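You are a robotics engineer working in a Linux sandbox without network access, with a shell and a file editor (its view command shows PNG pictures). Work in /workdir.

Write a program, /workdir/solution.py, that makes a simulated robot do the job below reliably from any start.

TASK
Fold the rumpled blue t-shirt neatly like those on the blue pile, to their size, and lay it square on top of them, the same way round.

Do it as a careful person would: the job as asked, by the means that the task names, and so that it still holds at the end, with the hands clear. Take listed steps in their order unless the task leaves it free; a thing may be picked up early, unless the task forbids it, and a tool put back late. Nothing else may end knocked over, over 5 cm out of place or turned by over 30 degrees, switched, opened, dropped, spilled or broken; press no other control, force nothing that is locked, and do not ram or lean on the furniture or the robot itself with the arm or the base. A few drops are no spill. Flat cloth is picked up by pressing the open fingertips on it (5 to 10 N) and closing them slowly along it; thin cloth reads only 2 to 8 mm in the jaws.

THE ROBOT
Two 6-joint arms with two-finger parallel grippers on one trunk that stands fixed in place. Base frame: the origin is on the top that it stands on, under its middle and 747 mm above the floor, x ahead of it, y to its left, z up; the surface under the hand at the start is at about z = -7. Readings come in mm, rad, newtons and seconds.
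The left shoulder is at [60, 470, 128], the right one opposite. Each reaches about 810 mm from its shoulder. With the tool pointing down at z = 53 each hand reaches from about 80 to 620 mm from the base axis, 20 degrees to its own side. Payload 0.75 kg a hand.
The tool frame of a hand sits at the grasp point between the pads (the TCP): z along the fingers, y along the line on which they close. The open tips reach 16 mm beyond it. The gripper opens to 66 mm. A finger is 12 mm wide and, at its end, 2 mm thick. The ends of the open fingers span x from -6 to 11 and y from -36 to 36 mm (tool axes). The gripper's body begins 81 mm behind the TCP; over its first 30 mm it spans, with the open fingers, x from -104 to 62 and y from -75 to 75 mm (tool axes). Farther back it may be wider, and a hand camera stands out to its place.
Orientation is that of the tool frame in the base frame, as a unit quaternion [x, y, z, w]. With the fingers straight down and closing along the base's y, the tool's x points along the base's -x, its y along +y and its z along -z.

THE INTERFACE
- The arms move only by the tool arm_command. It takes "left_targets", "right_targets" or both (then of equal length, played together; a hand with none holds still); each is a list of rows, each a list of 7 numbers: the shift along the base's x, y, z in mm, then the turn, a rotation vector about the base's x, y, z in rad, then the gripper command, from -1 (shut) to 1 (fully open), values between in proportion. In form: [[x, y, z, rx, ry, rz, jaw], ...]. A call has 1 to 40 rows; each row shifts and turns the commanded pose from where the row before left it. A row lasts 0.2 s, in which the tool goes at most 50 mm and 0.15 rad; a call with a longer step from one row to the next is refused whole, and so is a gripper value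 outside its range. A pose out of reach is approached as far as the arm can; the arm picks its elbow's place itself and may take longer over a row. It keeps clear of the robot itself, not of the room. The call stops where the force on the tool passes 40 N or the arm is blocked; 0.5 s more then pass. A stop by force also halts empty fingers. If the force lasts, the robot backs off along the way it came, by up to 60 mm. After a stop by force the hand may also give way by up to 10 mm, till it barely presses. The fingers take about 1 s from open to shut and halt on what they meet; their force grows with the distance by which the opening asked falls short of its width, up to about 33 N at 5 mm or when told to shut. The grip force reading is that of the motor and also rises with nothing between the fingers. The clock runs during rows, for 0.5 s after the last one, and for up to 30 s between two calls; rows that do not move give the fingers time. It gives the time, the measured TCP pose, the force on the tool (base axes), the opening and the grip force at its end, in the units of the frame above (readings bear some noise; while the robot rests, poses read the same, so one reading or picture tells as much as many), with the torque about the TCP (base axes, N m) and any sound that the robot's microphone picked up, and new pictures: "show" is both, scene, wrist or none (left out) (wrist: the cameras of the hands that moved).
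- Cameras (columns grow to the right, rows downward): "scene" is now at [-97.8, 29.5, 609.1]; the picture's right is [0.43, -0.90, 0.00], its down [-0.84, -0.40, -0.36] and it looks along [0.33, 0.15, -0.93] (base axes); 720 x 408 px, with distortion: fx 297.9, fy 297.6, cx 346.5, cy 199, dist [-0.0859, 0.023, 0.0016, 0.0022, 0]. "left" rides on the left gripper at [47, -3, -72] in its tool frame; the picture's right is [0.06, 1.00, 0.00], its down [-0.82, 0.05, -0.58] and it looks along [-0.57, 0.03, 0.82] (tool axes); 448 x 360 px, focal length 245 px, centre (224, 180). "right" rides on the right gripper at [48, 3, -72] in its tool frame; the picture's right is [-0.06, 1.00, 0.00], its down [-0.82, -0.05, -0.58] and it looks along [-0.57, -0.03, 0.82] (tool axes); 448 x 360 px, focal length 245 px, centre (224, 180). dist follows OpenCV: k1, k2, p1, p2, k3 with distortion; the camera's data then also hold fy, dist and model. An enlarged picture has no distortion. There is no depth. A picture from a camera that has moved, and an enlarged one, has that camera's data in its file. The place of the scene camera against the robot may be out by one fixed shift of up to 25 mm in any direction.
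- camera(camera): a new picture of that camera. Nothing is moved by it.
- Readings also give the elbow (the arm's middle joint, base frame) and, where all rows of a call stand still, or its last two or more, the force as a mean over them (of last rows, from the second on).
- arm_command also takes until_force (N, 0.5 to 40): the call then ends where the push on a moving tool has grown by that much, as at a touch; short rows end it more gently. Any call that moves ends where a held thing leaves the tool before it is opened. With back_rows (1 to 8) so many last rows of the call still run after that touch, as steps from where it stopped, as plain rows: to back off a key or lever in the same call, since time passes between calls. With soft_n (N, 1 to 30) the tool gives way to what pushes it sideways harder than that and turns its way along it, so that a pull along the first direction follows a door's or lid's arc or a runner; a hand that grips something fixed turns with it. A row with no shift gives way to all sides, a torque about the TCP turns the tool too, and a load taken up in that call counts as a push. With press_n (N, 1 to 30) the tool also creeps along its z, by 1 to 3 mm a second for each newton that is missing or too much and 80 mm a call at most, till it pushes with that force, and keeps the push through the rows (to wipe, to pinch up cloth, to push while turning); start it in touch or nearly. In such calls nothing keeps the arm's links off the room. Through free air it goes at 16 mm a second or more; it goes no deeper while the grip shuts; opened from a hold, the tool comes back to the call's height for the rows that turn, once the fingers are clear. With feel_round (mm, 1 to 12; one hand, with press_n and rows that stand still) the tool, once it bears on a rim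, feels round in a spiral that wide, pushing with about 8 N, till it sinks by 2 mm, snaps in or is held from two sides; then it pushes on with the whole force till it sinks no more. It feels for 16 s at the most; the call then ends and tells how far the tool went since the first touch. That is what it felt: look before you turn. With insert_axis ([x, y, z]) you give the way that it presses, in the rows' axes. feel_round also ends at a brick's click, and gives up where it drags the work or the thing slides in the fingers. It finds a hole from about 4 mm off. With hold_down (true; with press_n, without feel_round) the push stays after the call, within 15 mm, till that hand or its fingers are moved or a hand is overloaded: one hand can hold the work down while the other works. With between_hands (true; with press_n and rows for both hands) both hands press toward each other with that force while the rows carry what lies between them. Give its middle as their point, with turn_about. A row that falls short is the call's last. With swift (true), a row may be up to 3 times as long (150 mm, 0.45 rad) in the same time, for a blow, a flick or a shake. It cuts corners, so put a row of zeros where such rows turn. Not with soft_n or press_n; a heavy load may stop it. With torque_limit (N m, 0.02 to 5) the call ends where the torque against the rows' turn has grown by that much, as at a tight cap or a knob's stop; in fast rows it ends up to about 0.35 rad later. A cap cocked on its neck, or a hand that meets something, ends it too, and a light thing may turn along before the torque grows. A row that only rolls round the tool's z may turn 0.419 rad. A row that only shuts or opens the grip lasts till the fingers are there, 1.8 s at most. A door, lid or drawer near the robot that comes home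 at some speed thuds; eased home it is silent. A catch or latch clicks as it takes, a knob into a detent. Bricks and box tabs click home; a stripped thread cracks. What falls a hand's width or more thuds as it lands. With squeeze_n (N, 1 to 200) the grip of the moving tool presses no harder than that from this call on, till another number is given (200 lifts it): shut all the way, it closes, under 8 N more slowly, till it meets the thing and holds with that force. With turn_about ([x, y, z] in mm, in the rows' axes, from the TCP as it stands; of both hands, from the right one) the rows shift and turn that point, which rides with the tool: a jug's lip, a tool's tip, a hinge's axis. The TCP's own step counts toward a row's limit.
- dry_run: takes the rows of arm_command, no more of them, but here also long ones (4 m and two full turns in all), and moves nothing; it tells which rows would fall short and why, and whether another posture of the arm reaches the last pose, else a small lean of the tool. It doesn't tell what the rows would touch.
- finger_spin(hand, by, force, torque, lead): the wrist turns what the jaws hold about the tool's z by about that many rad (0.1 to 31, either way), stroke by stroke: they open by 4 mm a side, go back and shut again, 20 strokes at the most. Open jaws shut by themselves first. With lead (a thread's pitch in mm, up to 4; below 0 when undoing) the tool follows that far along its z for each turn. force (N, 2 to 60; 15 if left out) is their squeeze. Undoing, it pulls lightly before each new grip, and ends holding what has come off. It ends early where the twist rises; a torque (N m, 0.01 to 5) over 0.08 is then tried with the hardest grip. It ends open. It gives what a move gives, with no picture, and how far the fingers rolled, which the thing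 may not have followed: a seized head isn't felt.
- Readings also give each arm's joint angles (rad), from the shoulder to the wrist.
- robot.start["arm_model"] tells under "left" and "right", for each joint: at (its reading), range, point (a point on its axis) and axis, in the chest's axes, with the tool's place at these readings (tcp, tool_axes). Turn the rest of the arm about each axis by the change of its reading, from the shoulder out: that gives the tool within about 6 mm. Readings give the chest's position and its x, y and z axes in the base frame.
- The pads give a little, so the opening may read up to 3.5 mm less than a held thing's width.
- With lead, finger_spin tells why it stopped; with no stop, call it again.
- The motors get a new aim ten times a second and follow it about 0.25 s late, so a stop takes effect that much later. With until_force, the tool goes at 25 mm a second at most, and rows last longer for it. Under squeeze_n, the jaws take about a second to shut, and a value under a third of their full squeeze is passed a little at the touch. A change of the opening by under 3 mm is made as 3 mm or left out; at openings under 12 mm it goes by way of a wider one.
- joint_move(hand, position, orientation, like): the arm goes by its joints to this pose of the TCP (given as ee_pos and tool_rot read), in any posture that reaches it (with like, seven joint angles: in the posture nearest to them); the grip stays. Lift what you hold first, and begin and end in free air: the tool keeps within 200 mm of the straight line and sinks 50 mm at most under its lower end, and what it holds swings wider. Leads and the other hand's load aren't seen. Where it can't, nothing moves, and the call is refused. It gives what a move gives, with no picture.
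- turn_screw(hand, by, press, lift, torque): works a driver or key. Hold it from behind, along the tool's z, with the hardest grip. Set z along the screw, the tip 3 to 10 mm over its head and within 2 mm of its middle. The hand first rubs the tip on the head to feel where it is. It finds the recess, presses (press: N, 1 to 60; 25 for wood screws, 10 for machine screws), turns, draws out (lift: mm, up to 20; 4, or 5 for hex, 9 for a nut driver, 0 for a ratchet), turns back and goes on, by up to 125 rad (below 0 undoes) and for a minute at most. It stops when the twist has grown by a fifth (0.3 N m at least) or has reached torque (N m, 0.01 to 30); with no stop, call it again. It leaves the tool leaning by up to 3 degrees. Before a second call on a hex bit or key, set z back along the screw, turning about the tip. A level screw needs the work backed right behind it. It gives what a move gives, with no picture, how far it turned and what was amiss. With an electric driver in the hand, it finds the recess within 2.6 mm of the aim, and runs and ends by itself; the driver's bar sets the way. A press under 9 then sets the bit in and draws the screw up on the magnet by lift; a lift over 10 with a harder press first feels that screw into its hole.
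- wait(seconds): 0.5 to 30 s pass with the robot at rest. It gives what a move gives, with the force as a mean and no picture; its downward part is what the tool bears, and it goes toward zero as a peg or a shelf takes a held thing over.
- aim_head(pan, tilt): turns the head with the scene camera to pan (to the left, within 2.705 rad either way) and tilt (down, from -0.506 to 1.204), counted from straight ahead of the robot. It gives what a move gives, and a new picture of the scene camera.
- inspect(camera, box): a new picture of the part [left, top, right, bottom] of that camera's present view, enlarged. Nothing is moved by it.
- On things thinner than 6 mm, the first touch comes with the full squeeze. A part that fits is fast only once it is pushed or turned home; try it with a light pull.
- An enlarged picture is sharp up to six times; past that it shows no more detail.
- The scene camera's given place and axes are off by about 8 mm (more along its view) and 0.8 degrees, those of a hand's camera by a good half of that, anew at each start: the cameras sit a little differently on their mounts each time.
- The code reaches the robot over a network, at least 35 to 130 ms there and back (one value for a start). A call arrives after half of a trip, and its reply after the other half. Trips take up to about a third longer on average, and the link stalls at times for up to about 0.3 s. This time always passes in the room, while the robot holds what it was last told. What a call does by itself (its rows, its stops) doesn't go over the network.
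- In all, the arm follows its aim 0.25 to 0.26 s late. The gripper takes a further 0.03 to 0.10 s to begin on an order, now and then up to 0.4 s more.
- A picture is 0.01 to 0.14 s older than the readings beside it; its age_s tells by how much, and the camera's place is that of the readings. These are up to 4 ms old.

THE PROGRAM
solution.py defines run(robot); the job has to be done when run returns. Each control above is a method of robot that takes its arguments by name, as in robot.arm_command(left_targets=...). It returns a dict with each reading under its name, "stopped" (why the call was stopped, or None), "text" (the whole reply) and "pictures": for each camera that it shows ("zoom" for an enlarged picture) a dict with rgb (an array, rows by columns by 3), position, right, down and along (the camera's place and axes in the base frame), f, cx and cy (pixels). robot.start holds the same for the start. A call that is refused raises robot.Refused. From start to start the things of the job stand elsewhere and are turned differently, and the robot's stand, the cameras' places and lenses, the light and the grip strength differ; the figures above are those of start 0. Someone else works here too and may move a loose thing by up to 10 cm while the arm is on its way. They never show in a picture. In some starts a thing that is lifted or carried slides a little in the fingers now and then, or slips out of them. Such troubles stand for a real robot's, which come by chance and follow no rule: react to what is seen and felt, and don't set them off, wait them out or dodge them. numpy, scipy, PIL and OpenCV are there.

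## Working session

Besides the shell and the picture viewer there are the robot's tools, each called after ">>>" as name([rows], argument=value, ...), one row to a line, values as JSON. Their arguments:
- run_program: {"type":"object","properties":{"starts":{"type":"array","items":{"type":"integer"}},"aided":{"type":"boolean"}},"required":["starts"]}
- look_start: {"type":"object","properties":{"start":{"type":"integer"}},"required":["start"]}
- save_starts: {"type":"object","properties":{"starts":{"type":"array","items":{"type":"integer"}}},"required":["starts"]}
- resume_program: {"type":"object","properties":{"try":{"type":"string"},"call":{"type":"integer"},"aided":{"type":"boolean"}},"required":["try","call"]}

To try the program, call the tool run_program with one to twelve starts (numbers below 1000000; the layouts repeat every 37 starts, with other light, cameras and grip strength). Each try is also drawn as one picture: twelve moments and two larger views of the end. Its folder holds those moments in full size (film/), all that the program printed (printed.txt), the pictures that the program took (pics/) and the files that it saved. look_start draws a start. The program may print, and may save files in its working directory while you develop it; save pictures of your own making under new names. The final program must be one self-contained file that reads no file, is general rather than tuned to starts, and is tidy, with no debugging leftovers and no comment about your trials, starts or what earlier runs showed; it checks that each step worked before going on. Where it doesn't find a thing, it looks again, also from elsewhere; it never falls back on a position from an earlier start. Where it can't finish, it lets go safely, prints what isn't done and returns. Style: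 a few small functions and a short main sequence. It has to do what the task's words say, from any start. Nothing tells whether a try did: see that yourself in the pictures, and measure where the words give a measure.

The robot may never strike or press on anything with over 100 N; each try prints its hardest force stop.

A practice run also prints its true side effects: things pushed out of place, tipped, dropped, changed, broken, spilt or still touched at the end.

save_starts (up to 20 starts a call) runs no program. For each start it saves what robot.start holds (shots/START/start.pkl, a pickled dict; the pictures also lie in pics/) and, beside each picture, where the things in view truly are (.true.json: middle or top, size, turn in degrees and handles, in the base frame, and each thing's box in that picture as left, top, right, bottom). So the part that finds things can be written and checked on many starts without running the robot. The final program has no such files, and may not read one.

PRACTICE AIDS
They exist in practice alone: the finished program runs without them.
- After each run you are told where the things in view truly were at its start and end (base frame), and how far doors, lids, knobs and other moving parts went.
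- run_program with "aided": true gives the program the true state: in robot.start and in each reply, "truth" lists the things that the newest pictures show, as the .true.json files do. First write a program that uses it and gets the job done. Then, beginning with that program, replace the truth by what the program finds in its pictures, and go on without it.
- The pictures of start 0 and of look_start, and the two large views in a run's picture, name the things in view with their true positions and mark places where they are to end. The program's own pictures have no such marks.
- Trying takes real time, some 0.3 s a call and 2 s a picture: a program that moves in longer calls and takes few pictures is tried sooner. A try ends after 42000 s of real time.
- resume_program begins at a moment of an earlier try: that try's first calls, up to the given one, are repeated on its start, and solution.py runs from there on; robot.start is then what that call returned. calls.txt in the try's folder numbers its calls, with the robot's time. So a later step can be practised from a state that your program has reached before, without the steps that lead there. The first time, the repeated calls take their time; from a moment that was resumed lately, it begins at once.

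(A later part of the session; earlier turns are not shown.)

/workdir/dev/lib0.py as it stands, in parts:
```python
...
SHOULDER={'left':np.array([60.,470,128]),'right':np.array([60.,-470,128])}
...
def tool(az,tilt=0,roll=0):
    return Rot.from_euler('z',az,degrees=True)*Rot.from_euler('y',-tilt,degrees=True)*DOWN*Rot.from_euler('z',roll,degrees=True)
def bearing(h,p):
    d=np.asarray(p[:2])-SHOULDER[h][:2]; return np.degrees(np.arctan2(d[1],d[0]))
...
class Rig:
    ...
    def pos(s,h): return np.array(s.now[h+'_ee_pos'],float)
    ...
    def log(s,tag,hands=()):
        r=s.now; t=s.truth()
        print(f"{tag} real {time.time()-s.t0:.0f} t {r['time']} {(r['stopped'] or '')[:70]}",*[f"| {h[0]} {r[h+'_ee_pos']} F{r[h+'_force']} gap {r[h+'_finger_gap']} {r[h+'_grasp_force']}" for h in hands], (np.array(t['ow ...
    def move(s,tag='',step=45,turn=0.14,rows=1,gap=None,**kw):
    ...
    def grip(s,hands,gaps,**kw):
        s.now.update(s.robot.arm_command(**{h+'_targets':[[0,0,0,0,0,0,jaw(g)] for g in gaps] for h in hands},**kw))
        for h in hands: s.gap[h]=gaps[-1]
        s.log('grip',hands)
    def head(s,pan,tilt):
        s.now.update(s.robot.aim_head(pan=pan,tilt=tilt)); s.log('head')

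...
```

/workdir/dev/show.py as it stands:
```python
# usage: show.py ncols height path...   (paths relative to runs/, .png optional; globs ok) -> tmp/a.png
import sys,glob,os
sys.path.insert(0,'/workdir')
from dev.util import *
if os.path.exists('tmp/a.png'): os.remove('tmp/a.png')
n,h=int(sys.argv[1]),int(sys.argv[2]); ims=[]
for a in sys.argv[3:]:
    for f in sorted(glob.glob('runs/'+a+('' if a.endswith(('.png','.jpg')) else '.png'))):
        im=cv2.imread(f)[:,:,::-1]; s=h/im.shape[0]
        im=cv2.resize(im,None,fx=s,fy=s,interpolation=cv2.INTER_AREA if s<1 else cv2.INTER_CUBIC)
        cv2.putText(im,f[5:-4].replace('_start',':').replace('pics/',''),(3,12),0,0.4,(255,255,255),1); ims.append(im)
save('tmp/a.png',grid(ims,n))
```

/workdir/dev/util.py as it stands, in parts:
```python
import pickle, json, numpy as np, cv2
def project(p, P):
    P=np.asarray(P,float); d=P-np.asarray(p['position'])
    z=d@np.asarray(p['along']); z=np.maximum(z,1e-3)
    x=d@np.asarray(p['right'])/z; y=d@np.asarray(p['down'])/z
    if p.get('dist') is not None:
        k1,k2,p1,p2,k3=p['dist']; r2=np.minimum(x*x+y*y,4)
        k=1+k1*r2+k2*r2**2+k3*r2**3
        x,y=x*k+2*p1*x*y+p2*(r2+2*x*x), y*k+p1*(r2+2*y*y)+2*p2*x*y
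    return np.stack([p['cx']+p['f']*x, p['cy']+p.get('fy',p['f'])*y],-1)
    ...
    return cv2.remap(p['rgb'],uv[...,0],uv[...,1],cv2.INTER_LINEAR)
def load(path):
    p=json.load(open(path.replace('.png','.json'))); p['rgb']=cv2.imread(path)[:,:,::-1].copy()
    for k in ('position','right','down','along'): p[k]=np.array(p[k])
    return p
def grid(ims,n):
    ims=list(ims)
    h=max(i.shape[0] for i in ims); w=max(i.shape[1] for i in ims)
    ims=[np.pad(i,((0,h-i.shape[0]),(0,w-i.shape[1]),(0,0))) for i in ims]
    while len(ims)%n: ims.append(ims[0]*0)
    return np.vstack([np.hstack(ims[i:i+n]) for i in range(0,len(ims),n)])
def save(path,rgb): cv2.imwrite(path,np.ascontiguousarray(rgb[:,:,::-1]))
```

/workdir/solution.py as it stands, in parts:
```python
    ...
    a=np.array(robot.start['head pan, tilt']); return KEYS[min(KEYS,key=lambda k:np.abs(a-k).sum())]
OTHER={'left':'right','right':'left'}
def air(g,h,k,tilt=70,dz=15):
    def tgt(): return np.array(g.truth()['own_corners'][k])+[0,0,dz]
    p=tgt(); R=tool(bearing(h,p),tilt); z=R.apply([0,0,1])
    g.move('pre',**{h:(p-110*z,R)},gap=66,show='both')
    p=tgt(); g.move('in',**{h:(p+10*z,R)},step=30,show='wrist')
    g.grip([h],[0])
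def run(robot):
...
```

>>> run_program(starts=[1,3,5,14,21,25,9,0], aided=true)

```text
start 1: the program ran to its end; ended at 33 s after 20 calls; force stops 0; side effects: shop shirt is still touched; picture: runs/005_start1/film.png
truly, at the start (base frame, mm): rumpled blue t-shirt middle [290.0, -128.0, 23.0], its own corners (two of the hem, then the upper outer ends) [[274.0, -117.0, -2.0], [291.0, -181.0, -1.0], [302.0, -222.0, 3.0], [246.0, -39.0, -2.0]], the middle of its top edge [258.0, -239.0, -1.0], 24% lying open; folded blue t-shirt middle [255.0, 279.0, 49.0], turned 90.0 degrees; folded blue t-shirt middle [242.0, 280.0, 28.0], turned 92.0 degrees; folded blue t-shirt middle [251.0, 277.0, 7.0], turned 89.0 degrees
truly, at the end (base frame, mm): rumpled blue t-shirt middle [299.0, 290.0, 612.0], its own corners (two of the hem, then the upper outer ends) [[276.0, 383.0, 601.0], [315.0, 314.0, 511.0], [288.0, 282.0, 471.0], [278.0, 355.0, 653.0]], the middle of its top edge [266.0, 296.0, 615.0], 17% lying open

start 3: the program ran to its end; ended at 37 s after 17 calls; force stops 0; side effects: shop shirt is still touched; picture: runs/005_start3/film.png
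truly, at the start (base frame, mm): rumpled blue t-shirt middle [228.0, -202.0, 26.0], its own corners (two of the hem, then the upper outer ends) [[209.0, -200.0, 1.0], [257.0, -247.0, 1.0], [288.0, -276.0, 5.0], [145.0, -148.0, 1.0]], the middle of its top edge [259.0, -313.0, 1.0], 24% lying open; folded blue t-shirt middle [240.0, 218.0, 52.0], turned 91.0 degrees; folded blue t-shirt middle [227.0, 218.0, 31.0], turned 92.0 degrees; folded blue t-shirt middle [235.0, 215.0, 10.0], turned 89.0 degrees
truly, at the end (base frame, mm): rumpled blue t-shirt middle [330.0, -119.0, 466.0], its own corners (two of the hem, then the upper outer ends) [[353.0, -124.0, 515.0], [344.0, 108.0, 518.0], [287.0, -205.0, 456.0], [282.0, -160.0, 292.0]], the middle of its top edge [312.0, -176.0, 331.0], 14% lying open

start 5: the program ran to its end; ended at 38 s after 20 calls; force stops 0; side effects: shop shirt is still touched; picture: runs/005_start5/film.png
truly, at the start (base frame, mm): rumpled blue t-shirt middle [262.0, -199.0, 17.0], its own corners (two of the hem, then the upper outer ends) [[247.0, -187.0, -7.0], [264.0, -252.0, -7.0], [275.0, -293.0, -3.0], [219.0, -110.0, -8.0]], the middle of its top edge [231.0, -309.0, -7.0], 24% lying open; folded blue t-shirt middle [203.0, 244.0, 43.0], turned 94.0 degrees; folded blue t-shirt middle [190.0, 244.0, 22.0], turned 95.0 degrees; folded blue t-shirt middle [199.0, 241.0, 1.0], turned 92.0 degrees
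truly, at the end (base frame, mm): rumpled blue t-shirt middle [283.0, 299.0, 625.0], its own corners (two of the hem, then the upper outer ends) [[265.0, 352.0, 588.0], [314.0, 312.0, 555.0], [337.0, 239.0, 529.0], [242.0, 382.0, 552.0]], the middle of its top edge [200.0, 314.0, 567.0], 21% lying open

start 14: the program ran to its end; ended at 34 s after 20 calls; force stops 0; side effects: shop shirt is still touched; picture: runs/005_start14/film.png
truly, at the start (base frame, mm): rumpled blue t-shirt middle [255.0, -147.0, 24.0], its own corners (two of the hem, then the upper outer ends) [[242.0, -133.0, 0.0], [246.0, -199.0, 0.0], [249.0, -241.0, 4.0], [230.0, -51.0, -1.0]], the middle of its top edge [202.0, -249.0, 0.0], 24% lying open; folded blue t-shirt middle [257.0, 242.0, 50.0], turned 84.0 degrees; folded blue t-shirt middle [244.0, 244.0, 29.0], turned 85.0 degrees; folded blue t-shirt middle [252.0, 240.0, 8.0], turned 83.0 degrees
truly, at the end (base frame, mm): rumpled blue t-shirt middle [292.0, 294.0, 627.0], its own corners (two of the hem, then the upper outer ends) [[274.0, 350.0, 588.0], [339.0, 341.0, 553.0], [333.0, 242.0, 533.0], [257.0, 362.0, 652.0]], the middle of its top edge [241.0, 287.0, 608.0], 17% lying open

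start 21: the program ran to its end; ended at 38 s after 20 calls; force stops 0; side effects: shop shirt is still touched; picture: runs/005_start21/film.png
truly, at the start (base frame, mm): rumpled blue t-shirt middle [279.0, -72.0, 17.0], its own corners (two of the hem, then the upper outer ends) [[260.0, -68.0, -8.0], [304.0, -118.0, -7.0], [333.0, -150.0, -3.0], [200.0, -12.0, -8.0]], the middle of its top edge [301.0, -184.0, -7.0], 24% lying open; folded blue t-shirt middle [237.0, 298.0, 43.0], turned 93.0 degrees; folded blue t-shirt middle [224.0, 298.0, 22.0], turned 94.0 degrees; folded blue t-shirt middle [233.0, 295.0, 1.0], turned 91.0 degrees
truly, at the end (base frame, mm): rumpled blue t-shirt middle [338.0, -18.0, 445.0], its own corners (two of the hem, then the upper outer ends) [[379.0, 19.0, 372.0], [339.0, 240.0, 534.0], [348.0, 76.0, 239.0], [332.0, -251.0, 530.0]], the middle of its top edge [352.0, -154.0, 342.0], 17% lying open

start 25: the program ran to its end; ended at 35 s after 20 calls; force stops 0; side effects: shop shirt is still touched; picture: runs/005_start25/film.png
truly, at the start (base frame, mm): rumpled blue t-shirt middle [224.0, -83.0, 16.0], its own corners (two of the hem, then the upper outer ends) [[207.0, -74.0, -8.0], [233.0, -136.0, -8.0], [249.0, -175.0, -4.0], [169.0, -1.0, -9.0]], the middle of its top edge [208.0, -197.0, -8.0], 24% lying open; folded blue t-shirt middle [268.0, 308.0, 42.0], turned 89.0 degrees; folded blue t-shirt middle [255.0, 310.0, 21.0], turned 91.0 degrees; folded blue t-shirt middle [263.0, 306.0, 0.0], turned 88.0 degrees
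truly, at the end (base frame, mm): rumpled blue t-shirt middle [332.0, -112.0, 508.0], its own corners (two of the hem, then the upper outer ends) [[279.0, -23.0, 394.0], [335.0, 228.0, 532.0], [344.0, -180.0, 530.0], [286.0, -249.0, 393.0]], the middle of its top edge [306.0, -265.0, 476.0], 16% lying open

start 9: the program ran to its end; ended at 34 s after 20 calls; force stops 0; side effects: shop shirt is still touched; picture: runs/005_start9/film.png
truly, at the start (base frame, mm): rumpled blue t-shirt middle [225.0, 192.0, 24.0], its own corners (two of the hem, then the upper outer ends) [[241.0, 181.0, -1.0], [223.0, 245.0, -1.0], [210.0, 286.0, 3.0], [271.0, 104.0, -1.0]], the middle of its top edge [254.0, 303.0, 0.0], 23% lying open; folded blue t-shirt middle [160.0, -225.0, 50.0], turned -94.0 degrees; folded blue t-shirt middle [173.0, -226.0, 29.0], turned -92.0 degrees; folded blue t-shirt middle [165.0, -223.0, 8.0], turned -95.0 degrees
truly, at the end (base frame, mm): rumpled blue t-shirt middle [347.0, -223.0, 280.0], its own corners (two of the hem, then the upper outer ends) [[347.0, -280.0, 309.0], [333.0, -210.0, 534.0], [329.0, -173.0, 209.0], [337.0, -257.0, 78.0]], the middle of its top edge [358.0, -170.0, 108.0], 10% lying open

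start 0: the program ran to its end; ended at 35 s after 20 calls; force stops 0; side effects: shop shirt is still touched; picture: runs/005_start0/film.png
truly, at the start (base frame, mm): rumpled blue t-shirt middle [189.0, 171.0, 18.0], its own corners (two of the hem, then the upper outer ends) [[205.0, 160.0, -6.0], [186.0, 224.0, -6.0], [173.0, 264.0, -2.0], [236.0, 83.0, -6.0]], the middle of its top edge [217.0, 282.0, -6.0], 24% lying open; folded blue t-shirt middle [135.0, -229.0, 45.0], turned -93.0 degrees; folded blue t-shirt middle [148.0, -231.0, 23.0], turned -92.0 degrees; folded blue t-shirt middle [139.0, -227.0, 3.0], turned -94.0 degrees
truly, at the end (base frame, mm): rumpled blue t-shirt middle [342.0, -8.0, 452.0], its own corners (two of the hem, then the upper outer ends) [[347.0, 133.0, 235.0], [352.0, -160.0, 252.0], [324.0, -258.0, 534.0], [336.0, 247.0, 521.0]], the middle of its top edge [321.0, -3.0, 493.0], 13% lying open
```

```bash
cd /workdir; ls runs runs/005_start3; cat runs/005_start3/log.txt | cut -c1-260; python3 dev/show.py 4 270 '005_start*/pics/*zoom'
```

```text
runs:
003_start2
004_start1
004_start2
004_start3
004_start5
005_start0
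005_start1
005_start14
005_start21
005_start25
005_start3
005_start5
005_start9

runs/005_start3:
calls.txt
film
film.png
log.txt
pics
printed.txt
solution.py
head real 2 t 1.4  ([[209, -200, 1], [257, -247, 1], [288, -276, 5], [145, -148, 1], [259, -313, 1]], 0.24)
above real 5 t 5.8  | l [250.3, 300.9, 251.3] F[5.0, -1.4, 4.0] gap 60.0 0.0 | r [162.7, -164.5, 90.3] F[-2.2, -7.1, -1.0] gap 60.0 0.1 ([[209, -200, 1], [257, -247, 1], [288, -276, 5], [145, -148, 1], [259, -313, 1]], 0.24)
down real 18 t 7.0  | r [165.2, -153.0, 20.0] F[0.8, 2.2, 8.0] gap 60.0 0.7 ([[209, -200, 1], [257, -247, 1], [287, -275, 6], [145, -147, 1], [257, -311, 1]], 0.25)
grip real 169 t 12.6  | r [165.9, -152.0, 19.3] F[1.7, 3.3, 11.4] gap 7.9 14.8 ([[209, -200, 1], [257, -247, 1], [287, -276, 6], [153, -132, 2], [241, -307, 1]], 0.23)
lift real 285 t 17.0  | r [228.8, -41.6, 607.7] F[-2.7, -9.4, -10.7] gap 7.2 11.2 ([[287, 51, 458], [313, -48, 272], [257, -80, 228], [248, -17, 631], [227, 31, 411]], 0.11)
pre real 319 t 18.8  | l [269.4, 48.8, 319.3] F[-2.4, 7.1, -3.0] gap 66.0 0.1 ([[279, 50, 457], [308, -52, 273], [253, -84, 230], [248, -17, 633], [226, 20, 411]], 0.11)
in real 360 t 20.6  | l [312.4, -62.4, 285.8] F[-2.3, 7.1, -1.5] gap 66.0 0.0 ([[287, 42, 456], [317, -87, 278], [255, -106, 233], [248, -17, 633], [228, 21, 411]], 0.11)
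grip real 393 t 22.2  | l [311.6, -63.5, 286.7] F[-1.9, 5.7, 0.9] gap 1.2 33.0 ([[284, 45, 456], [326, -86, 282], [256, -99, 232], [248, -17, 633], [227, 19, 411]], 0.12)
grip real 422 t 23.8  | r [229.0, -41.3, 612.4] F[-1.2, -4.7, -6.6] gap 66.0 0.1 ([[370, -91, 44], [328, -78, 277], [238, -91, 3], [42, -68, 14], [202, 42, 1]], 0.26)
swap real 467 t 26.8  | l [229.4, 10.1, 656.2] F[-2.9, 8.8, -13.0] gap 1.2 32.7 | r [199.0, -252.6, 302.2] F[1.8, 3.9, 5.3] gap 66.0 0.0 ([[257, 29, 423], [241, 1, 660], [248, -41, 323], [159, -60, 186], [205, 20, 217]], 0.14)
pre real 494 t 28.6  | r [223.3, -67.3, 465.8] F[-2.0, -6.3, -6.1] gap 66.0 0.1 ([[266, 21, 425], [240, 2, 662], [261, -54, 328], [181, -71, 188], [226, 12, 219]], 0.13)
in real 514 t 30.0  | r [262.7, 29.3, 437.0] F[-3.8, -7.8, -6.9] gap 66.0 0.0 ([[270, 73, 440], [240, 2, 662], [275, 17, 325], [207, 37, 192], [244, 98, 231]], 0.12)
grip real 557 t 32.6  | r [264.1, 31.4, 438.7] F[-3.4, -4.3, -0.3] gap 4.8 33.4 ([[271, 48, 432], [240, 2, 662], [243, -12, 323], [219, 31, 201], [280, 73, 229]], 0.1)
spread real 596 t 34.4  | l [327.8, 121.5, 544.5] F[-3.3, -0.4, -6.6] gap 1.2 33.0 | r [328.0, -113.1, 538.2] F[-5.4, -4.8, -15.9] gap 4.8 32.5 ([[343, -104, 529], [335, 95, 536], [277, -177, 447], [276, -131, 302], [331, -152, 334]], 0.15)
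spread real 617 t 35.2  | l [336.5, 135.3, 527.4] F[6.1, -18.4, 15.3] gap 1.4 33.2 | r [338.0, -133.2, 526.7] F[6.0, 18.9, 13.6] gap 4.8 33.1 ([[353, -124, 516], [343, 108, 518], [286, -208, 458], [264, -162, 298], [312, -187, 333]], 0.15)
head real 658 t 36.4  ([[353, -124, 515], [344, 108, 518], [288, -206, 456], [291, -166, 292], [315, -180, 331]], 0.14)
```

View /workdir/tmp/a.png

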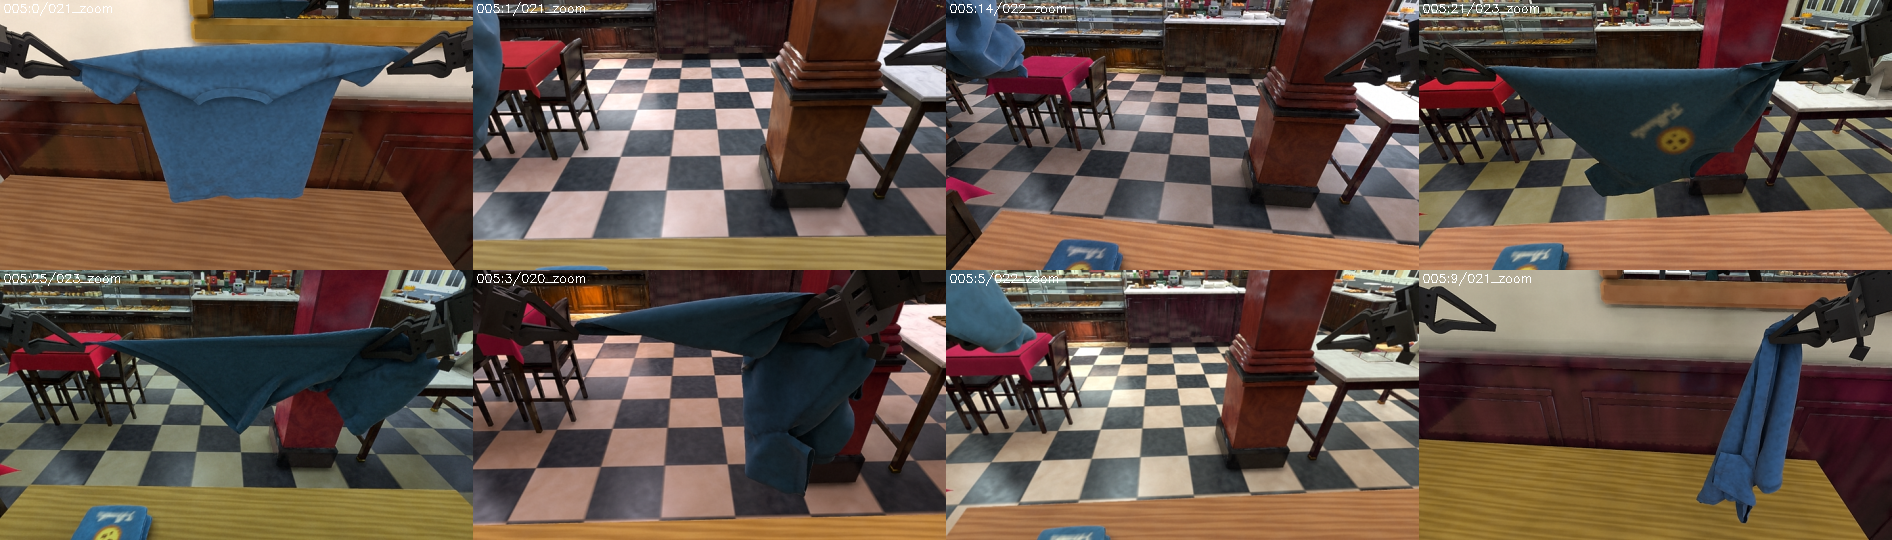

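```bash
cd /workdir
python3 - <<'E'
s=open('dev/lib0.py').read()
u=open('dev/util.py').read()
s+=u[u.index('def project'):u.index('def load')]
s+='''
OTHER={'left':'right','right':'left'}
def zoom(robot,cam,pts,pad=0):
    uv=project(cam,pts); lo=uv.min(0)-pad; hi=uv.max(0)+pad
    box=[int(max(lo[0],0)),int(max(lo[1],0)),int(min(hi[0],720)),int(min(hi[1],408))]
    return robot.inspect(camera='scene',box=box)['pictures']['zoom']
'''
open('dev/lib0.py','w').write(s)
E
cat > dev/e4.py <<'E'
import pickle
def run(robot):
    g=Rig(robot)
    g.move('park',left=([330,520,260],tool(10)),right=([330,-520,260],tool(-10)),gap=30)
    g.head(0,1.15); cam=g.now['pictures']['scene']
    T=g.now['truth']; c=np.array(T[0]['centre']); pl=np.array(T[1]['centre']); z0=T[0]['own_corners'][3][2]-1
    rec=dict(cam=cam,truth=T,touch=[],z0=z0)
    rec['plates']=[zoom(robot,cam,[[-60,s*340,0],[200,s*600,0],[200,s*340,0]]) for s in (1,-1)]+[zoom(robot,cam,[[0,0,0]],50),zoom(robot,cam,[pl],90)]
    for h in OTHER:
        sg=np.sign(SHOULDER[h][1])
        cand=[(x,sg*y) for y in (-150,-80,0,80,200,330) for x in (130,200,pl[0]+150)]
        cand=[p for p in cand if np.hypot(*(p-c[:2]))>165 and (abs(p[0]-pl[0])>150 or abs(p[1]-pl[1])>135) and p[0]<=pl[0]+150]
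        for p in [cand[0],cand[-1]]:
            r=np.hypot(*(p-SHOULDER[h][:2])); b=bearing(h,p)
            for tilt,roll in ([(0,0),(0,90),(0,-90),(30,0)] if r<570 else [(30,0),(45,0)]):
                R=tool(b,tilt,roll); z=R.apply([0,0,1]); q=np.r_[p,z0]-16*z
                g.move('above',**{h:[(np.r_[g.pos(h)[:2],170],None),(q+[0,0,150],R),(q+[0,0,15],R)]})
                for dz in (6,0,-4,-8):
                    d=dz-(15 if dz==6 else last); last=dz
                    tgt=q+[0,0,6] if dz==6 else g.pos(h)+[0,0,d]
                    g.move(f'dz{dz} {q.round()}',**{h:(tgt,R if dz==6 else None)})
                rec['touch'].append(dict(h=h,q=q,tilt=tilt,roll=roll,now={k:v for k,v in g.now.items() if k.startswith(h)},pic=zoom(robot,cam,[np.r_[p,z0]],35)))
        g.move('park',**{h:[(np.r_[g.pos(h)[:2],200],None),([330,sg*520,260],tool(sg*10))]})
    pickle.dump(rec,open('rec.pkl','wb'))
E
cat dev/lib0.py dev/e4.py > solution.py
```

```text
(no output)
```

>>> run_program(starts=[0,1,3,18], aided=true)

```text
start 0: the program ran to its end; ended at 145 s after 104 calls; force stops 4, the hardest at 58 N; side effects: none; picture: runs/006_start0/film.png
truly, at the start (base frame, mm): rumpled blue t-shirt middle [189.0, 171.0, 18.0], its own corners (two of the hem, then the upper outer ends) [[205.0, 160.0, -6.0], [186.0, 224.0, -6.0], [173.0, 264.0, -2.0], [236.0, 83.0, -6.0]], the middle of its top edge [217.0, 282.0, -6.0], 24% lying open; folded blue t-shirt middle [135.0, -229.0, 45.0], turned -93.0 degrees; folded blue t-shirt middle [148.0, -231.0, 23.0], turned -92.0 degrees; folded blue t-shirt middle [139.0, -227.0, 3.0], turned -94.0 degrees
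truly, at the end (base frame, mm): rumpled blue t-shirt middle [189.0, 171.0, 18.0], its own corners (two of the hem, then the upper outer ends) [[205.0, 160.0, -6.0], [186.0, 224.0, -6.0], [173.0, 264.0, -2.0], [236.0, 83.0, -6.0]], the middle of its top edge [217.0, 282.0, -6.0], 24% lying open; folded blue t-shirt middle [134.0, -230.0, 45.0], turned -93.0 degrees; folded blue t-shirt middle [147.0, -231.0, 23.0], turned -92.0 degrees; folded blue t-shirt middle [139.0, -227.0, 3.0], turned -95.0 degrees

start 1: the program ran to its end; ended at 139 s after 104 calls; force stops 3, the hardest at 55 N; side effects: none; picture: runs/006_start1/film.png
truly, at the start (base frame, mm): rumpled blue t-shirt middle [290.0, -128.0, 23.0], its own corners (two of the hem, then the upper outer ends) [[274.0, -117.0, -2.0], [291.0, -181.0, -1.0], [302.0, -222.0, 3.0], [246.0, -39.0, -2.0]], the middle of its top edge [258.0, -239.0, -1.0], 24% lying open; folded blue t-shirt middle [255.0, 279.0, 49.0], turned 90.0 degrees; folded blue t-shirt middle [242.0, 280.0, 28.0], turned 92.0 degrees; folded blue t-shirt middle [251.0, 277.0, 7.0], turned 89.0 degrees
truly, at the end (base frame, mm): rumpled blue t-shirt middle [290.0, -128.0, 23.0], its own corners (two of the hem, then the upper outer ends) [[274.0, -117.0, -2.0], [291.0, -181.0, -1.0], [302.0, -222.0, 3.0], [246.0, -39.0, -2.0]], the middle of its top edge [258.0, -239.0, -1.0], 24% lying open; folded blue t-shirt middle [255.0, 279.0, 49.0], turned 90.0 degrees; folded blue t-shirt middle [242.0, 280.0, 28.0], turned 92.0 degrees; folded blue t-shirt middle [251.0, 277.0, 7.0], turned 89.0 degrees

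start 3: the program ran to its end; ended at 111 s after 92 calls; force stops 1, the hardest at 55 N; side effects: none; picture: runs/006_start3/film.png
truly, at the start (base frame, mm): rumpled blue t-shirt middle [228.0, -202.0, 26.0], its own corners (two of the hem, then the upper outer ends) [[209.0, -200.0, 1.0], [257.0, -247.0, 1.0], [288.0, -276.0, 5.0], [145.0, -148.0, 1.0]], the middle of its top edge [259.0, -313.0, 1.0], 24% lying open; folded blue t-shirt middle [240.0, 218.0, 52.0], turned 91.0 degrees; folded blue t-shirt middle [227.0, 218.0, 31.0], turned 92.0 degrees; folded blue t-shirt middle [235.0, 215.0, 10.0], turned 89.0 degrees
truly, at the end (base frame, mm): rumpled blue t-shirt middle [228.0, -202.0, 25.0], its own corners (two of the hem, then the upper outer ends) [[209.0, -200.0, 1.0], [257.0, -247.0, 1.0], [288.0, -276.0, 5.0], [145.0, -148.0, 1.0]], the middle of its top edge [259.0, -313.0, 1.0], 24% lying open; folded blue t-shirt middle [239.0, 218.0, 52.0], turned 91.0 degrees; folded blue t-shirt middle [225.0, 220.0, 31.0], turned 92.0 degrees; folded blue t-shirt middle [233.0, 217.0, 10.0], turned 89.0 degrees

start 18: the program crashed; ended at 3 s after 2 calls; force stops 0; side effects: none; picture: runs/006_start18/film.png
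truly, at the start (base frame, mm): rumpled blue t-shirt middle [36.0, -176.0, 25.0], its own corners (two of the hem, then the upper outer ends) [[18.0, -172.0, 0.0], [59.0, -225.0, 1.0], [85.0, -257.0, 5.0], [-39.0, -112.0, 0.0]], the middle of its top edge [51.0, -290.0, 1.0], 24% lying open
truly, at the end (base frame, mm): rumpled blue t-shirt middle [36.0, -176.0, 25.0], its own corners (two of the hem, then the upper outer ends) [[18.0, -172.0, 0.0], [59.0, -225.0, 1.0], [85.0, -257.0, 5.0], [-39.0, -112.0, 0.0]], the middle of its top edge [51.0, -290.0, 1.0], 24% lying open
Traceback (most recent call last):
  File "solution.py", line 75, in run
    T=g.now['truth']; c=np.array(T[0]['centre']); pl=np.array(T[1]['centre']); z0=T[0]['own_corners'][3][2]-1
                                                              ~^^^
IndexError: list index out of range
```

```bash
cd /workdir; ls runs/006_start3; cat runs/006_start3/log.txt | sed 's/(\[\[.*//' | sed -n '3,7p;18,27p'; python3 -c "
from dev.util import *
from scipy.spatial.transform import Rotation as Rot
r=pickle.load(open('runs/006_start3/rec.pkl','rb'))
a=np.hstack([cv2.resize(p['rgb'],(526,300)) for p in r['plates'][:3]])
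ims=[]
for t in r['touch']:
    h=t['h']; R=Rot.from_quat(t['now'][h+'_tool_rot']); P=t['now'][h+'_ee_pos']+R.apply([[0,15,16],[0,-15,16]])
    im=t['pic']['rgb'].copy()
    for u in project(t['pic'],P): cv2.circle(im,tuple(u.astype(int)),5,(0,255,0),-1)
    ims.append(cv2.resize(im[:400,160:560],(197,197)))
save('tmp/a.png',grid([a,grid(ims,8)],1))
"
```

```text
calls.txt
film
film.png
log.txt
pics
printed.txt
rec.pkl
solution.py
above real 7 t 7.3  | l [382.1, -113.8, 160.3] F[-3.4, 4.7, 0.3] gap 30.0 0.1 
dz6 [ 386. -143.   14.] real 8 t 8.7  | l [385.4, -140.6, 23.6] F[-1.2, 2.1, 1.9] gap 30.0 0.0 
dz0 [ 386. -143.   14.] real 8 t 9.7  | l [385.0, -142.0, 17.2] F[-4.7, 10.2, 2.8] gap 30.0 0.1 
dz-4 [ 386. -143.   14.] real 9 t 10.5  | l [385.6, -143.3, 17.2] F[1.7, -3.4, 4.6] gap 30.0 0.1 
dz-8 [ 386. -143.   14.] real 9 t 11.3  | l [386.0, -144.4, 17.2] F[1.5, -3.1, 7.4] gap 30.0 0.1 
above real 21 t 26.9  | l [390.7, 80.6, 24.3] F[1.6, -1.0, 2.9] gap 30.0 0.1 
dz6 [390.  80.  16.] real 22 t 27.8  | l [390.0, 80.6, 19.5] F[2.8, -2.1, 4.0] gap 30.0 0.2 
dz0 [390.  80.  16.] real 22 t 28.6  | l [390.8, 79.7, 16.0] F[0.5, 0.3, 6.0] gap 30.2 0.9 
dz-4 [390.  80.  16.] real 23 t 29.3  | l [391.0, 79.5, 16.0] F[4.0, -3.5, 15.5] gap 30.7 3.0 
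dz-8 [390.  80.  16.] real 23 t 30.1  | l [391.1, 79.4, 16.0] F[0.4, -1.6, 19.1] gap 31.2 3.7 
above real 26 t 34.0  | l [390.5, 80.8, 138.7] F[-2.3, 2.1, -4.3] gap 30.0 0.0 
dz6 [390.  80.  16.] real 27 t 34.8  | l [389.6, 80.5, 138.7] F[-1.7, 2.6, -5.3] gap 30.0 0.0 
dz0 [390.  80.  16.] real 27 t 35.6  | l [391.1, 78.4, 137.4] F[9.5, -10.7, 4.2] gap 30.0 0.0 
dz-4 [390.  80.  16.] real 28 t 36.4  | l [390.2, 79.3, 131.0] F[9.1, -11.3, 4.0] gap 30.0 0.0 
dz-8 [390.  80.  16.] real 28 t 37.2  | l [389.9, 79.7, 125.6] F[10.7, -12.1, 3.0] gap 30.0 0.0 
```

View /workdir/tmp/a.png

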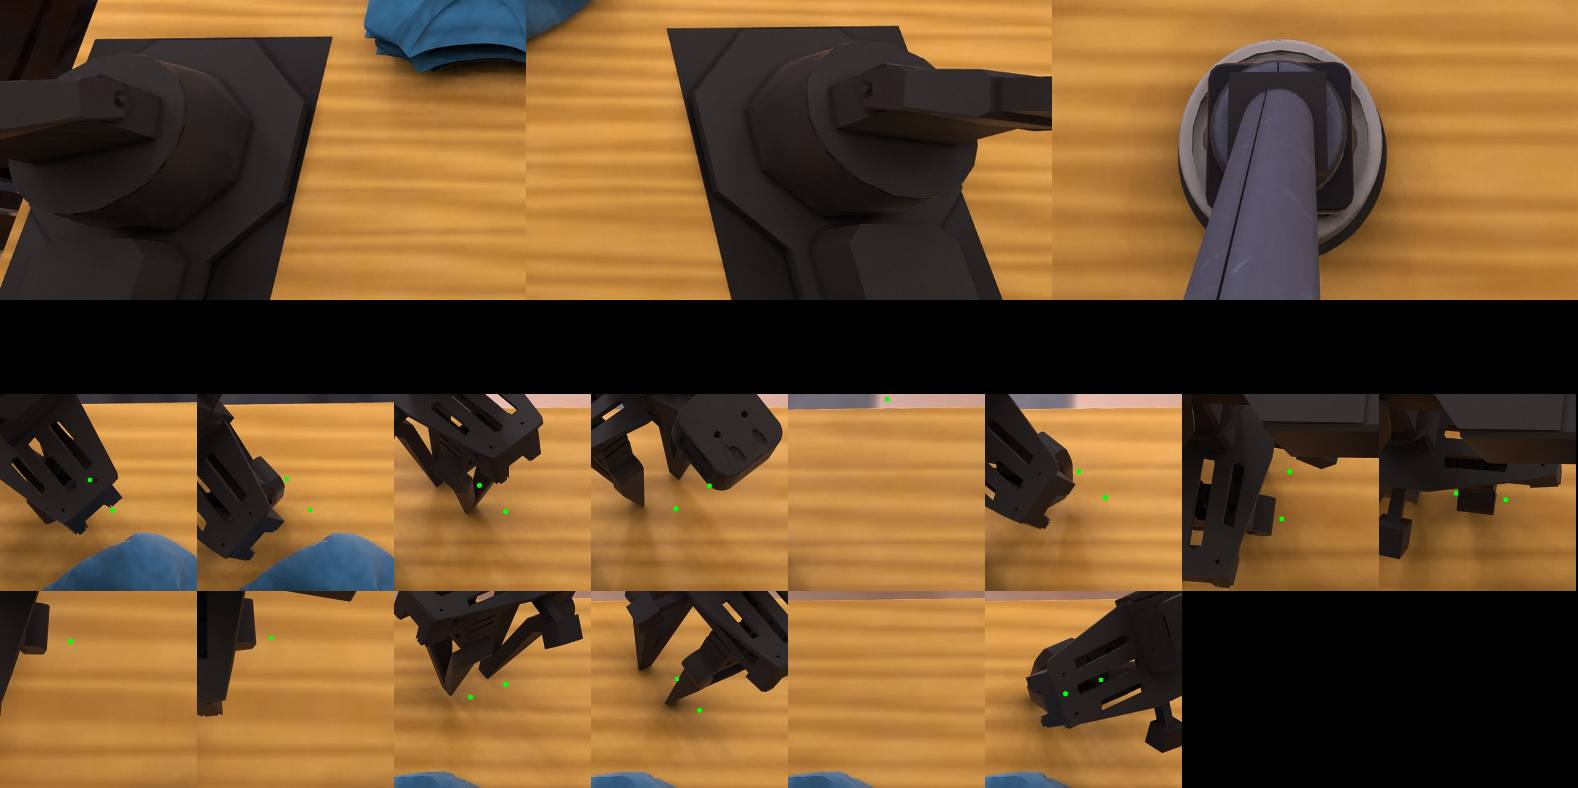

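```bash
cd /workdir; grep -h -B1 stopped runs/006_start*/log.txt | sed 's/(\[\[.*//' | cut -c1-190 | head -20; cat > dev/cal.py <<'E'
from dev.util import *
from scipy.optimize import least_squares
from scipy.spatial.transform import Rotation as Rot
from scipy import ndimage as ndi
def ray(p,uv):
    uv=np.asarray(uv,float); x=(uv[...,0]-p['cx'])/p['f']; y=(uv[...,1]-p['cy'])/p.get('fy',p['f'])
    if p.get('dist') is not None:
        q=cv2.undistortPoints(np.stack([x,y],-1).reshape(-1,1,2),np.eye(3),np.array(p['dist'],float)).reshape(uv.shape); x,y=q[...,0],q[...,1]
    return p['along']+x[...,None]*p['right']+y[...,None]*p['down']
def onplane(p,uv,z):
    d=ray(p,uv); return p['position']+d*((z-p['position'][2])/d[...,2])[...,None]
def corrected(p,c):
    A=np.array([p['right'],p['down'],p['along']]); A=Rot.from_rotvec(c[3:]).as_matrix()@A
    return dict(p,position=p['position']+c[:3],right=A[0],down=A[1],along=A[2])
def sample(p,img,P):
    uv=project(p,P).astype(np.float32); return cv2.remap(img,uv[...,0],uv[...,1],cv2.INTER_LINEAR,borderValue=np.nan)
def edges(G):
    xf,yi=G[:2]; P=[];N=[]
    for s in (1,-1):
        for y in np.arange(yi+8,yi+205,6): P.append([xf,s*y,G[2]]); N.append([1,0,0])
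        for x in np.arange(xf-8,-130,-6): P.append([x,s*yi,G[2]]); N.append([0,-s,0])
    return np.array(P,float),np.array(N,float)
def calibrate(p,G=(170,360,0)):
    P,N=edges(G); c=np.zeros(6); rgb=p['rgb'].astype(np.float32); wood=rgb[...,0]-rgb[...,2]*0.5
    for reach in (45,12,8):
        t=np.arange(-reach,reach+.1,.5); q=corrected(p,c)
        S=P[:,None]+N[:,None]*t[None,:,None]
        v=sample(q,wood,S); ok=np.isfinite(v).all(1); v=np.nan_to_num(v)
        gr=ndi.gaussian_filter1d(v,2,axis=1,order=1); k=gr.argmax(1); ok&=gr.max(1)>0.3*np.percentile(gr.max(1)[ok],70)
        uv=project(q,S[np.arange(len(P)),k])[ok]
        def res(c): return np.r_[((onplane(corrected(p,c),uv,G[2])-P[ok])*N[ok]).sum(1), c/np.array([15,15,15,.01,.01,.01])*1.5]
        r=least_squares(res,c,loss='soft_l1' if reach>20 else 'cauchy',f_scale=1.5,x_scale=[15,15,15,.01,.01,.01]); c=r.x
    e=np.abs(r.fun[:-6])
    return c,np.median(e),(e<2).sum()
E
python3 -c "
from dev.cal import *
np.set_printoptions(precision=1,suppress=True,linewidth=200)
out=[]
for s in range(37):
    d=pickle.load(open(f'shots/{s}/start.pkl','rb')); p=d['pictures']['scene']
    t=json.load(open(f'shots/{s}/pics/000_scene.true.json'))['things']
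    c,e,n=calibrate(p); q=corrected(p,c); off=[np.nan]*2
    if len(t)==4 and s not in (4,7,11,19,27):
        pl=np.array(t[1]['centre']); z=t[1]['foot_top_z'][1]-2
        im=top(q,z,pl[0]-60,pl[0]+60,pl[1]-60,pl[1]+60,1).astype(int); m=ndi.binary_fill_holes(im[...,0]>im[...,2]); i,j=ndi.center_of_mass(m); off=[60-i,60-j]
    out.append(np.r_[s,c[:3],c[3:]*57.3,e,n,off])
out=np.array(out); print(out[np.isfinite(out[:,-1])]); print(np.nanmean(out,0),np.nanstd(out,0))
"
```

```text
dz-4 [285. 330.   9.] real 31 t 42.9  | l [284.9, 330.1, 8.3] F[-6.8, 3.9, 36.3] gap 29.6 0.1 
dz-8 [285. 330.   9.] real 31 t 43.8 stopped in row 1 (left hand): the force on the tool passed its limit a | l [284.9, 330.0, 8.7] F[-1.7, 0.8, 8.5] gap 30.0 0.0 
--
dz-4 [285. 330.   9.] real 36 t 51.0  | l [285.2, 330.6, 9.2] F[-5.0, 1.2, 23.4] gap 28.9 0.0 
dz-8 [285. 330.   9.] real 37 t 52.1 stopped in row 1 (left hand): the force on the tool passed its limit a | l [285.1, 330.6, 9.3] F[-3.7, 1.9, 10.9] gap 28.9 0.0 
--
above real 47 t 67.0  | l [277.0, 334.4, 17.6] F[0.5, -0.2, 6.2] gap 30.0 0.1 
dz6 [278. 334.   7.] real 48 t 68.1 stopped in row 1 (left hand): the force on the tool passed its limit a | l [277.5, 335.4, 15.5] F[-4.4, 1.9, 6.1] gap 30.0 0.1 
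dz0 [278. 334.   7.] real 48 t 68.9  | l [279.9, 333.9, 15.8] F[-12.8, 6.8, 25.8] gap 30.0 0.1 
dz-4 [278. 334.   7.] real 49 t 70.1 stopped in row 1 (left hand): the force on the tool passed its limit a | l [281.0, 332.9, 16.2] F[0.2, 0.2, 1.4] gap 30.0 0.0 
--
dz6 [129. -72.  11.] real 26 t 34.9  | l [129.5, -74.0, 24.1] F[-1.3, 19.6, 33.2] gap 30.0 0.1 
dz0 [129. -72.  11.] real 27 t 35.8 stopped in row 1 (left hand): the force on the tool passed its limit a | l [129.7, -74.0, 24.3] F[-0.5, 1.2, 1.8] gap 30.0 0.0 
--
above real 47 t 64.6  | l [398.1, 86.2, 48.6] F[2.0, -1.5, 3.6] gap 30.0 0.1 
dz6 [400.  86.  11.] real 48 t 65.7 stopped in row 1 (left hand): the force on the tool passed its limit a | l [398.3, 85.1, 22.4] F[-3.2, 4.6, 6.9] gap 30.0 0.5 
--
dz6 [ 398. -333.   11.] real 94 t 133.5  | r [398.4, -333.1, 16.9] F[-5.6, -4.1, 16.8] gap 29.6 0.1 
dz0 [ 398. -333.   11.] real 95 t 134.6 stopped in row 1 (right hand): the force on the tool passed its limit  | r [398.4, -333.3, 17.0] F[-1.6, -1.1, 6.7] gap 29.6 0.0 
--
[[  0.    7.1  10.7   2.6   1.4  -0.1   0.2   0.4 159.  -12.6   5.3]
 [  1.   15.9  -7.5 -14.7   0.2   0.4  -0.4   0.  148.   12.2  -5.1]
 [  2.   -2.8  -5.2 -14.    0.2   0.6   0.4   0.1 151.   13.2  -5.3]
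 [  3.    6.5 -22.6 -13.1   0.4  -0.1  -0.7   0.   98.   12.1  -6.7]
 [  5.   -7.9  -4.3  -2.3  -0.1  -0.1   0.5   0.   89.   14.   -1.1]
 [  9.   20.2   4.2 -16.1   2.4  -0.3   0.    0.4 105.  -10.6   9.7]
 [ 10.   -0.3 -22.2 -29.3   0.3  -0.1   0.1   0.  113.   12.8  -2.4]
 [ 13.    5.7  15.5  -3.6   0.6   0.4   0.3   0.  151.   13.4  -2.5]
 [ 14.   12.5   5.6 -17.4   0.3  -0.3  -0.2   0.1 162.   11.4  -6.9]
 [ 15.   -7.5  14.7  -1.9  -0.2   0.2  -0.    0.4  77.  -12.7  -1.7]
 [ 16.    8.3   0.2   1.    0.4   0.2   0.2   0.  121.   14.   -2.7]
 [ 17.   26.5   7.1 -11.7   0.3   0.3  -0.5   0.1 153.   13.3  -2. ]
 [ 20.    8.7  22.2 -16.7  -0.3   0.1   0.1   0.  116.   13.8  -1.9]
 [ 21.  -11.8  -4.3  -4.9  -0.6  -0.5  -0.3   0.1 125.   13.5  -1.5]
 [ 22.   -5.5  23.3  -1.    0.8   0.1  -0.1   0.  100.   13.7  -1.8]
 [ 25.   -0.1   4.9  -9.5  -0.3  -0.5   0.3   0.1 137.   13.1  -2.6]
 [ 26.   13.9   0.9   1.6   0.2   0.2   1.1   0.1  82.   12.9  12.3]
 [ 28.    4.6  -5.4   2.9  -0.1  -0.1  -0.7   0.1  82.   13.6   8.3]
 [ 29.   11.4   4.5 -13.1  -1.3  -0.5  -0.7   0.  163.   13.5  -2.4]
 [ 30.   -3.5   4.2  -4.6  -0.1  -0.   -0.6   0.   94.   13.8   0.5]
 [ 31.    3.5   5.6  -1.5   0.1   0.1  -1.    0.1  82.   15.6  10. ]
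 [ 33.    9.9  15.7  -6.5   1.   -0.2  -0.1   0.1 164.   13.5  -1.8]
 [ 34.   -7.4   7.   -9.6  -0.1   0.   -0.3   0.1  82.   13.   -0.2]
 [ 36.    6.4 -16.6  -9.2  -0.4  -0.4   0.1   0.  118.   13.3  -4.2]]
[ 18.    5.    2.   -6.1   0.2  -0.   -0.2   0.1 107.7  10.1  -0.3] [10.7  9.3 11.9  7.8  0.7  0.3  0.5  0.1 30.2  8.4  5.2]
```

```bash
cd /workdir; tail -3 runs/005_start0/calls.txt; tail -3 runs/005_start0/log.txt | cut -c1-250; python3 -c "
from dev.cal import *
np.set_printoptions(precision=1,suppress=True,linewidth=200)
D=[]
for s in (0,1,2,13,14,16,17,21,25,29,33,36,10,20):
    d=pickle.load(open(f'shots/{s}/start.pkl','rb')); p=d['pictures']['scene']
    D.append((p,json.load(open(f'shots/{s}/pics/000_scene.true.json'))['things']))
for mode,yi,dz in ((0,360,0),(1,360,0),(1,360,6),(1,360,10),(1,358,6),(1,362,6)):
  out=[]
  for p,t in D:
    z0=t[0]['own_corners'][3][2]-1
    c,e,n=calibrate(p,(170,yi,mode*z0+dz)); q=corrected(p,c)
    pl=np.array(t[1]['centre']); z=t[1]['foot_top_z'][1]-2
    im=top(q,z,pl[0]-60,pl[0]+60,pl[1]-60,pl[1]+60,1).astype(int); m=ndi.binary_fill_holes(im[...,0]>im[...,2]); i,j=ndi.center_of_mass(m)
    a=np.radians(t[1]['yaw']-90); off=np.array([[np.cos(a),np.sin(a)],[-np.sin(a),np.cos(a)]])@[60-i,60-j]
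    out.append(np.r_[c[:3],c[3:]*57.3,off])
  out=np.array(out); print(mode,yi,dz,out[1:].mean(0),out[1:].std(0),out[0,-2:])
"
python3 - <<'E'
s=open('/workdir/dev/lib0.py').read(); c=open('/workdir/dev/cal.py').read()
open('/workdir/dev/lib0.py','w').write(s+c[c.index('from scipy'):])
E
cat > dev/e5.py <<'E'
def run(robot):
    g=Rig(robot); w=g.pos('left')[1]-g.pos('right')[1]-10
    P=lambda h,x,z,t:([x,60+np.sign(SHOULDER[h][1])*w/2,z],tool(-np.sign(SHOULDER[h][1])*60,t))
    g.move('in',**{h:[P(h,130,400,45),P(h,120,300,40)] for h in OTHER},step=35)
    g.head(0,1.15); cam=g.now['pictures']['scene']
    g.move('lay',**{h:[P(h,200,230,35),P(h,330,110,30),P(h,425,25,30)] for h in OTHER},step=25,show='scene')
    g.grip(list(OTHER),[40])
    g.move('up',**{h:[(g.pos(h)+[0,np.sign(SHOULDER[h][1])*40,40],None),([330,np.sign(SHOULDER[h][1])*480,260],tool(0))] for h in OTHER},show='scene')
    zoom(robot,cam,[[40,-260,0],[40,380,0],[600,0,0]])
E
cat dev/lib0.py dev/e5.py > solution.py
```

```text
18 33.1 s arm_command
19 34.3 s aim_head
20 34.5 s inspect
spread real 574 t 32.1  | l [330.9, 232.1, 542.0] F[5.4, -6.9, 10.3] gap 2.2 32.6 | r [330.2, -230.1, 542.0] F[4.5, 6.0, 11.3] gap 0.4 33.4 ([[349, 132, 226], [352, -165, 248], [325, -239, 535], [336, 232, 522], [316, 1, 484]], 0.15)
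spread real 591 t 33.1  | l [331.2, 247.8, 540.3] F[5.2, -7.8, 9.0] gap 2.2 32.9 | r [329.3, -249.6, 541.3] F[5.2, 8.4, 11.3] gap 0.4 32.9 ([[349, 132, 234], [353, -160, 252], [324, -258, 534], [336, 248, 521], [313, -2, 497]], 0.14)
head real 615 t 34.3  ([[347, 133, 235], [352, -160, 252], [324, -258, 534], [336, 247, 521], [321, -3, 493]], 0.13)
0 360 0 [  6.9   1.5 -11.5   0.   -0.   -0.1  13.2  -3.3] [ 9.1 12.2  7.3  0.6  0.4  0.3  0.5  1.1] [12.9 -4.6]
1 360 0 [  6.    3.1 -14.9   0.   -0.   -0.1  10.6  -3.4] [10.4 10.3  6.2  0.6  0.4  0.3  1.6  9.5] [15.5 -7.6]
1 360 6 [  7.    1.6 -11.6   0.   -0.   -0.1  13.1  -3.3] [ 9.  12.3  7.4  0.6  0.4  0.3  1.3  0.6] [13.2 -5.1]
1 360 10 [ 7.   1.5 -7.6  0.  -0.  -0.1 15.2 -1.5] [ 9.  12.3  7.3  0.6  0.4  0.3  1.2  0.6] [11.8 -3.4]
1 358 6 [  8.3   1.7 -15.    0.   -0.   -0.1  12.7  -4.9] [ 8.9 12.3  7.4  0.6  0.4  0.3  1.4  0.8] [13.2 -6.5]
1 362 6 [ 5.7  1.8 -8.2  0.  -0.  -0.1 13.6 -1.8] [ 9.  12.5  7.4  0.6  0.4  0.3  1.2  0.6] [13.2 -3.7]
```

>>> resume_program(try="005_start0", call=19, aided=true)

```text
start 0: the program ran to its end; ended at 48 s after 6 calls; force stops 0; side effects: none; picture: runs/007_start0/film.png
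truly, at the start (base frame, mm): rumpled blue t-shirt middle [189.0, 171.0, 18.0], its own corners (two of the hem, then the upper outer ends) [[205.0, 160.0, -6.0], [186.0, 224.0, -6.0], [173.0, 264.0, -2.0], [236.0, 83.0, -6.0]], the middle of its top edge [217.0, 282.0, -6.0], 24% lying open; folded blue t-shirt middle [135.0, -229.0, 45.0], turned -93.0 degrees; folded blue t-shirt middle [148.0, -231.0, 23.0], turned -92.0 degrees; folded blue t-shirt middle [139.0, -227.0, 3.0], turned -94.0 degrees
truly, at the end (base frame, mm): rumpled blue t-shirt middle [338.0, 44.0, -2.0], its own corners (two of the hem, then the upper outer ends) [[143.0, 212.0, -6.0], [140.0, -91.0, -5.0], [419.0, -205.0, 7.0], [436.0, 288.0, 4.0]], the middle of its top edge [361.0, 44.0, -1.0], 76% lying open; folded blue t-shirt middle [135.0, -229.0, 45.0], turned -93.0 degrees; folded blue t-shirt middle [148.0, -231.0, 23.0], turned -92.0 degrees; folded blue t-shirt middle [139.0, -227.0, 3.0], turned -94.0 degrees
```

```bash
cd /workdir; d=$(ls -d runs/007*); ls $d/pics | grep png | tr '\n' ' '; cat $d/log.txt | cut -c1-250;  python3 dev/show.py 2 400 "007*/pics/02[2-9]*[em]"
```

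```text
025_scene.png 027_scene.png 028_scene.png 030_scene.png 031_zoom.png in real 21 t 37.2  | l [111.4, 310.9, 305.2] F[-0.9, -5.8, 6.4] gap 2.2 32.5 | r [111.3, -187.5, 302.3] F[0.3, 10.8, 5.8] gap 0.4 32.7 ([[130, 203, -5], [139, -90, 7], [109, -199, 299], [117, 320, 287], [102, 65, 253]], 0.14)
head real 31 t 38.8  ([[130, 203, -6], [131, -90, 5], [108, -199, 298], [117, 320, 285], [103, 64, 251]], 0.14)
lay real 61 t 43.3  | l [415.9, 304.7, 23.5] F[-6.6, -0.1, 2.5] gap 2.2 33.1 | r [419.4, -191.5, 25.7] F[-7.8, -1.9, 2.1] gap 0.4 33.3 ([[139, 210, -6], [142, -91, -3], [413, -202, 25], [415, 304, 11], [363, 55, -1]], 0.71)
grip real 73 t 45.3  | l [418.4, 305.8, 22.9] F[-7.5, 2.5, 2.3] gap 40.3 0.2 | r [419.8, -190.2, 25.6] F[2.0, 2.6, 0.6] gap 39.6 0.1 ([[143, 212, -6], [140, -91, -5], [419, -205, 7], [436, 288, 4], [361, 44, -1]], 0.76)
up real 80 t 48.2  | l [337.7, 477.0, 252.3] F[1.5, 0.2, -4.9] gap 40.3 0.0 | r [340.3, -478.8, 257.1] F[0.4, 0.3, -6.4] gap 39.6 0.0 ([[143, 212, -6], [140, -91, -5], [419, -205, 7], [436, 288, 4], [361, 44, -1]], 0.76)
```

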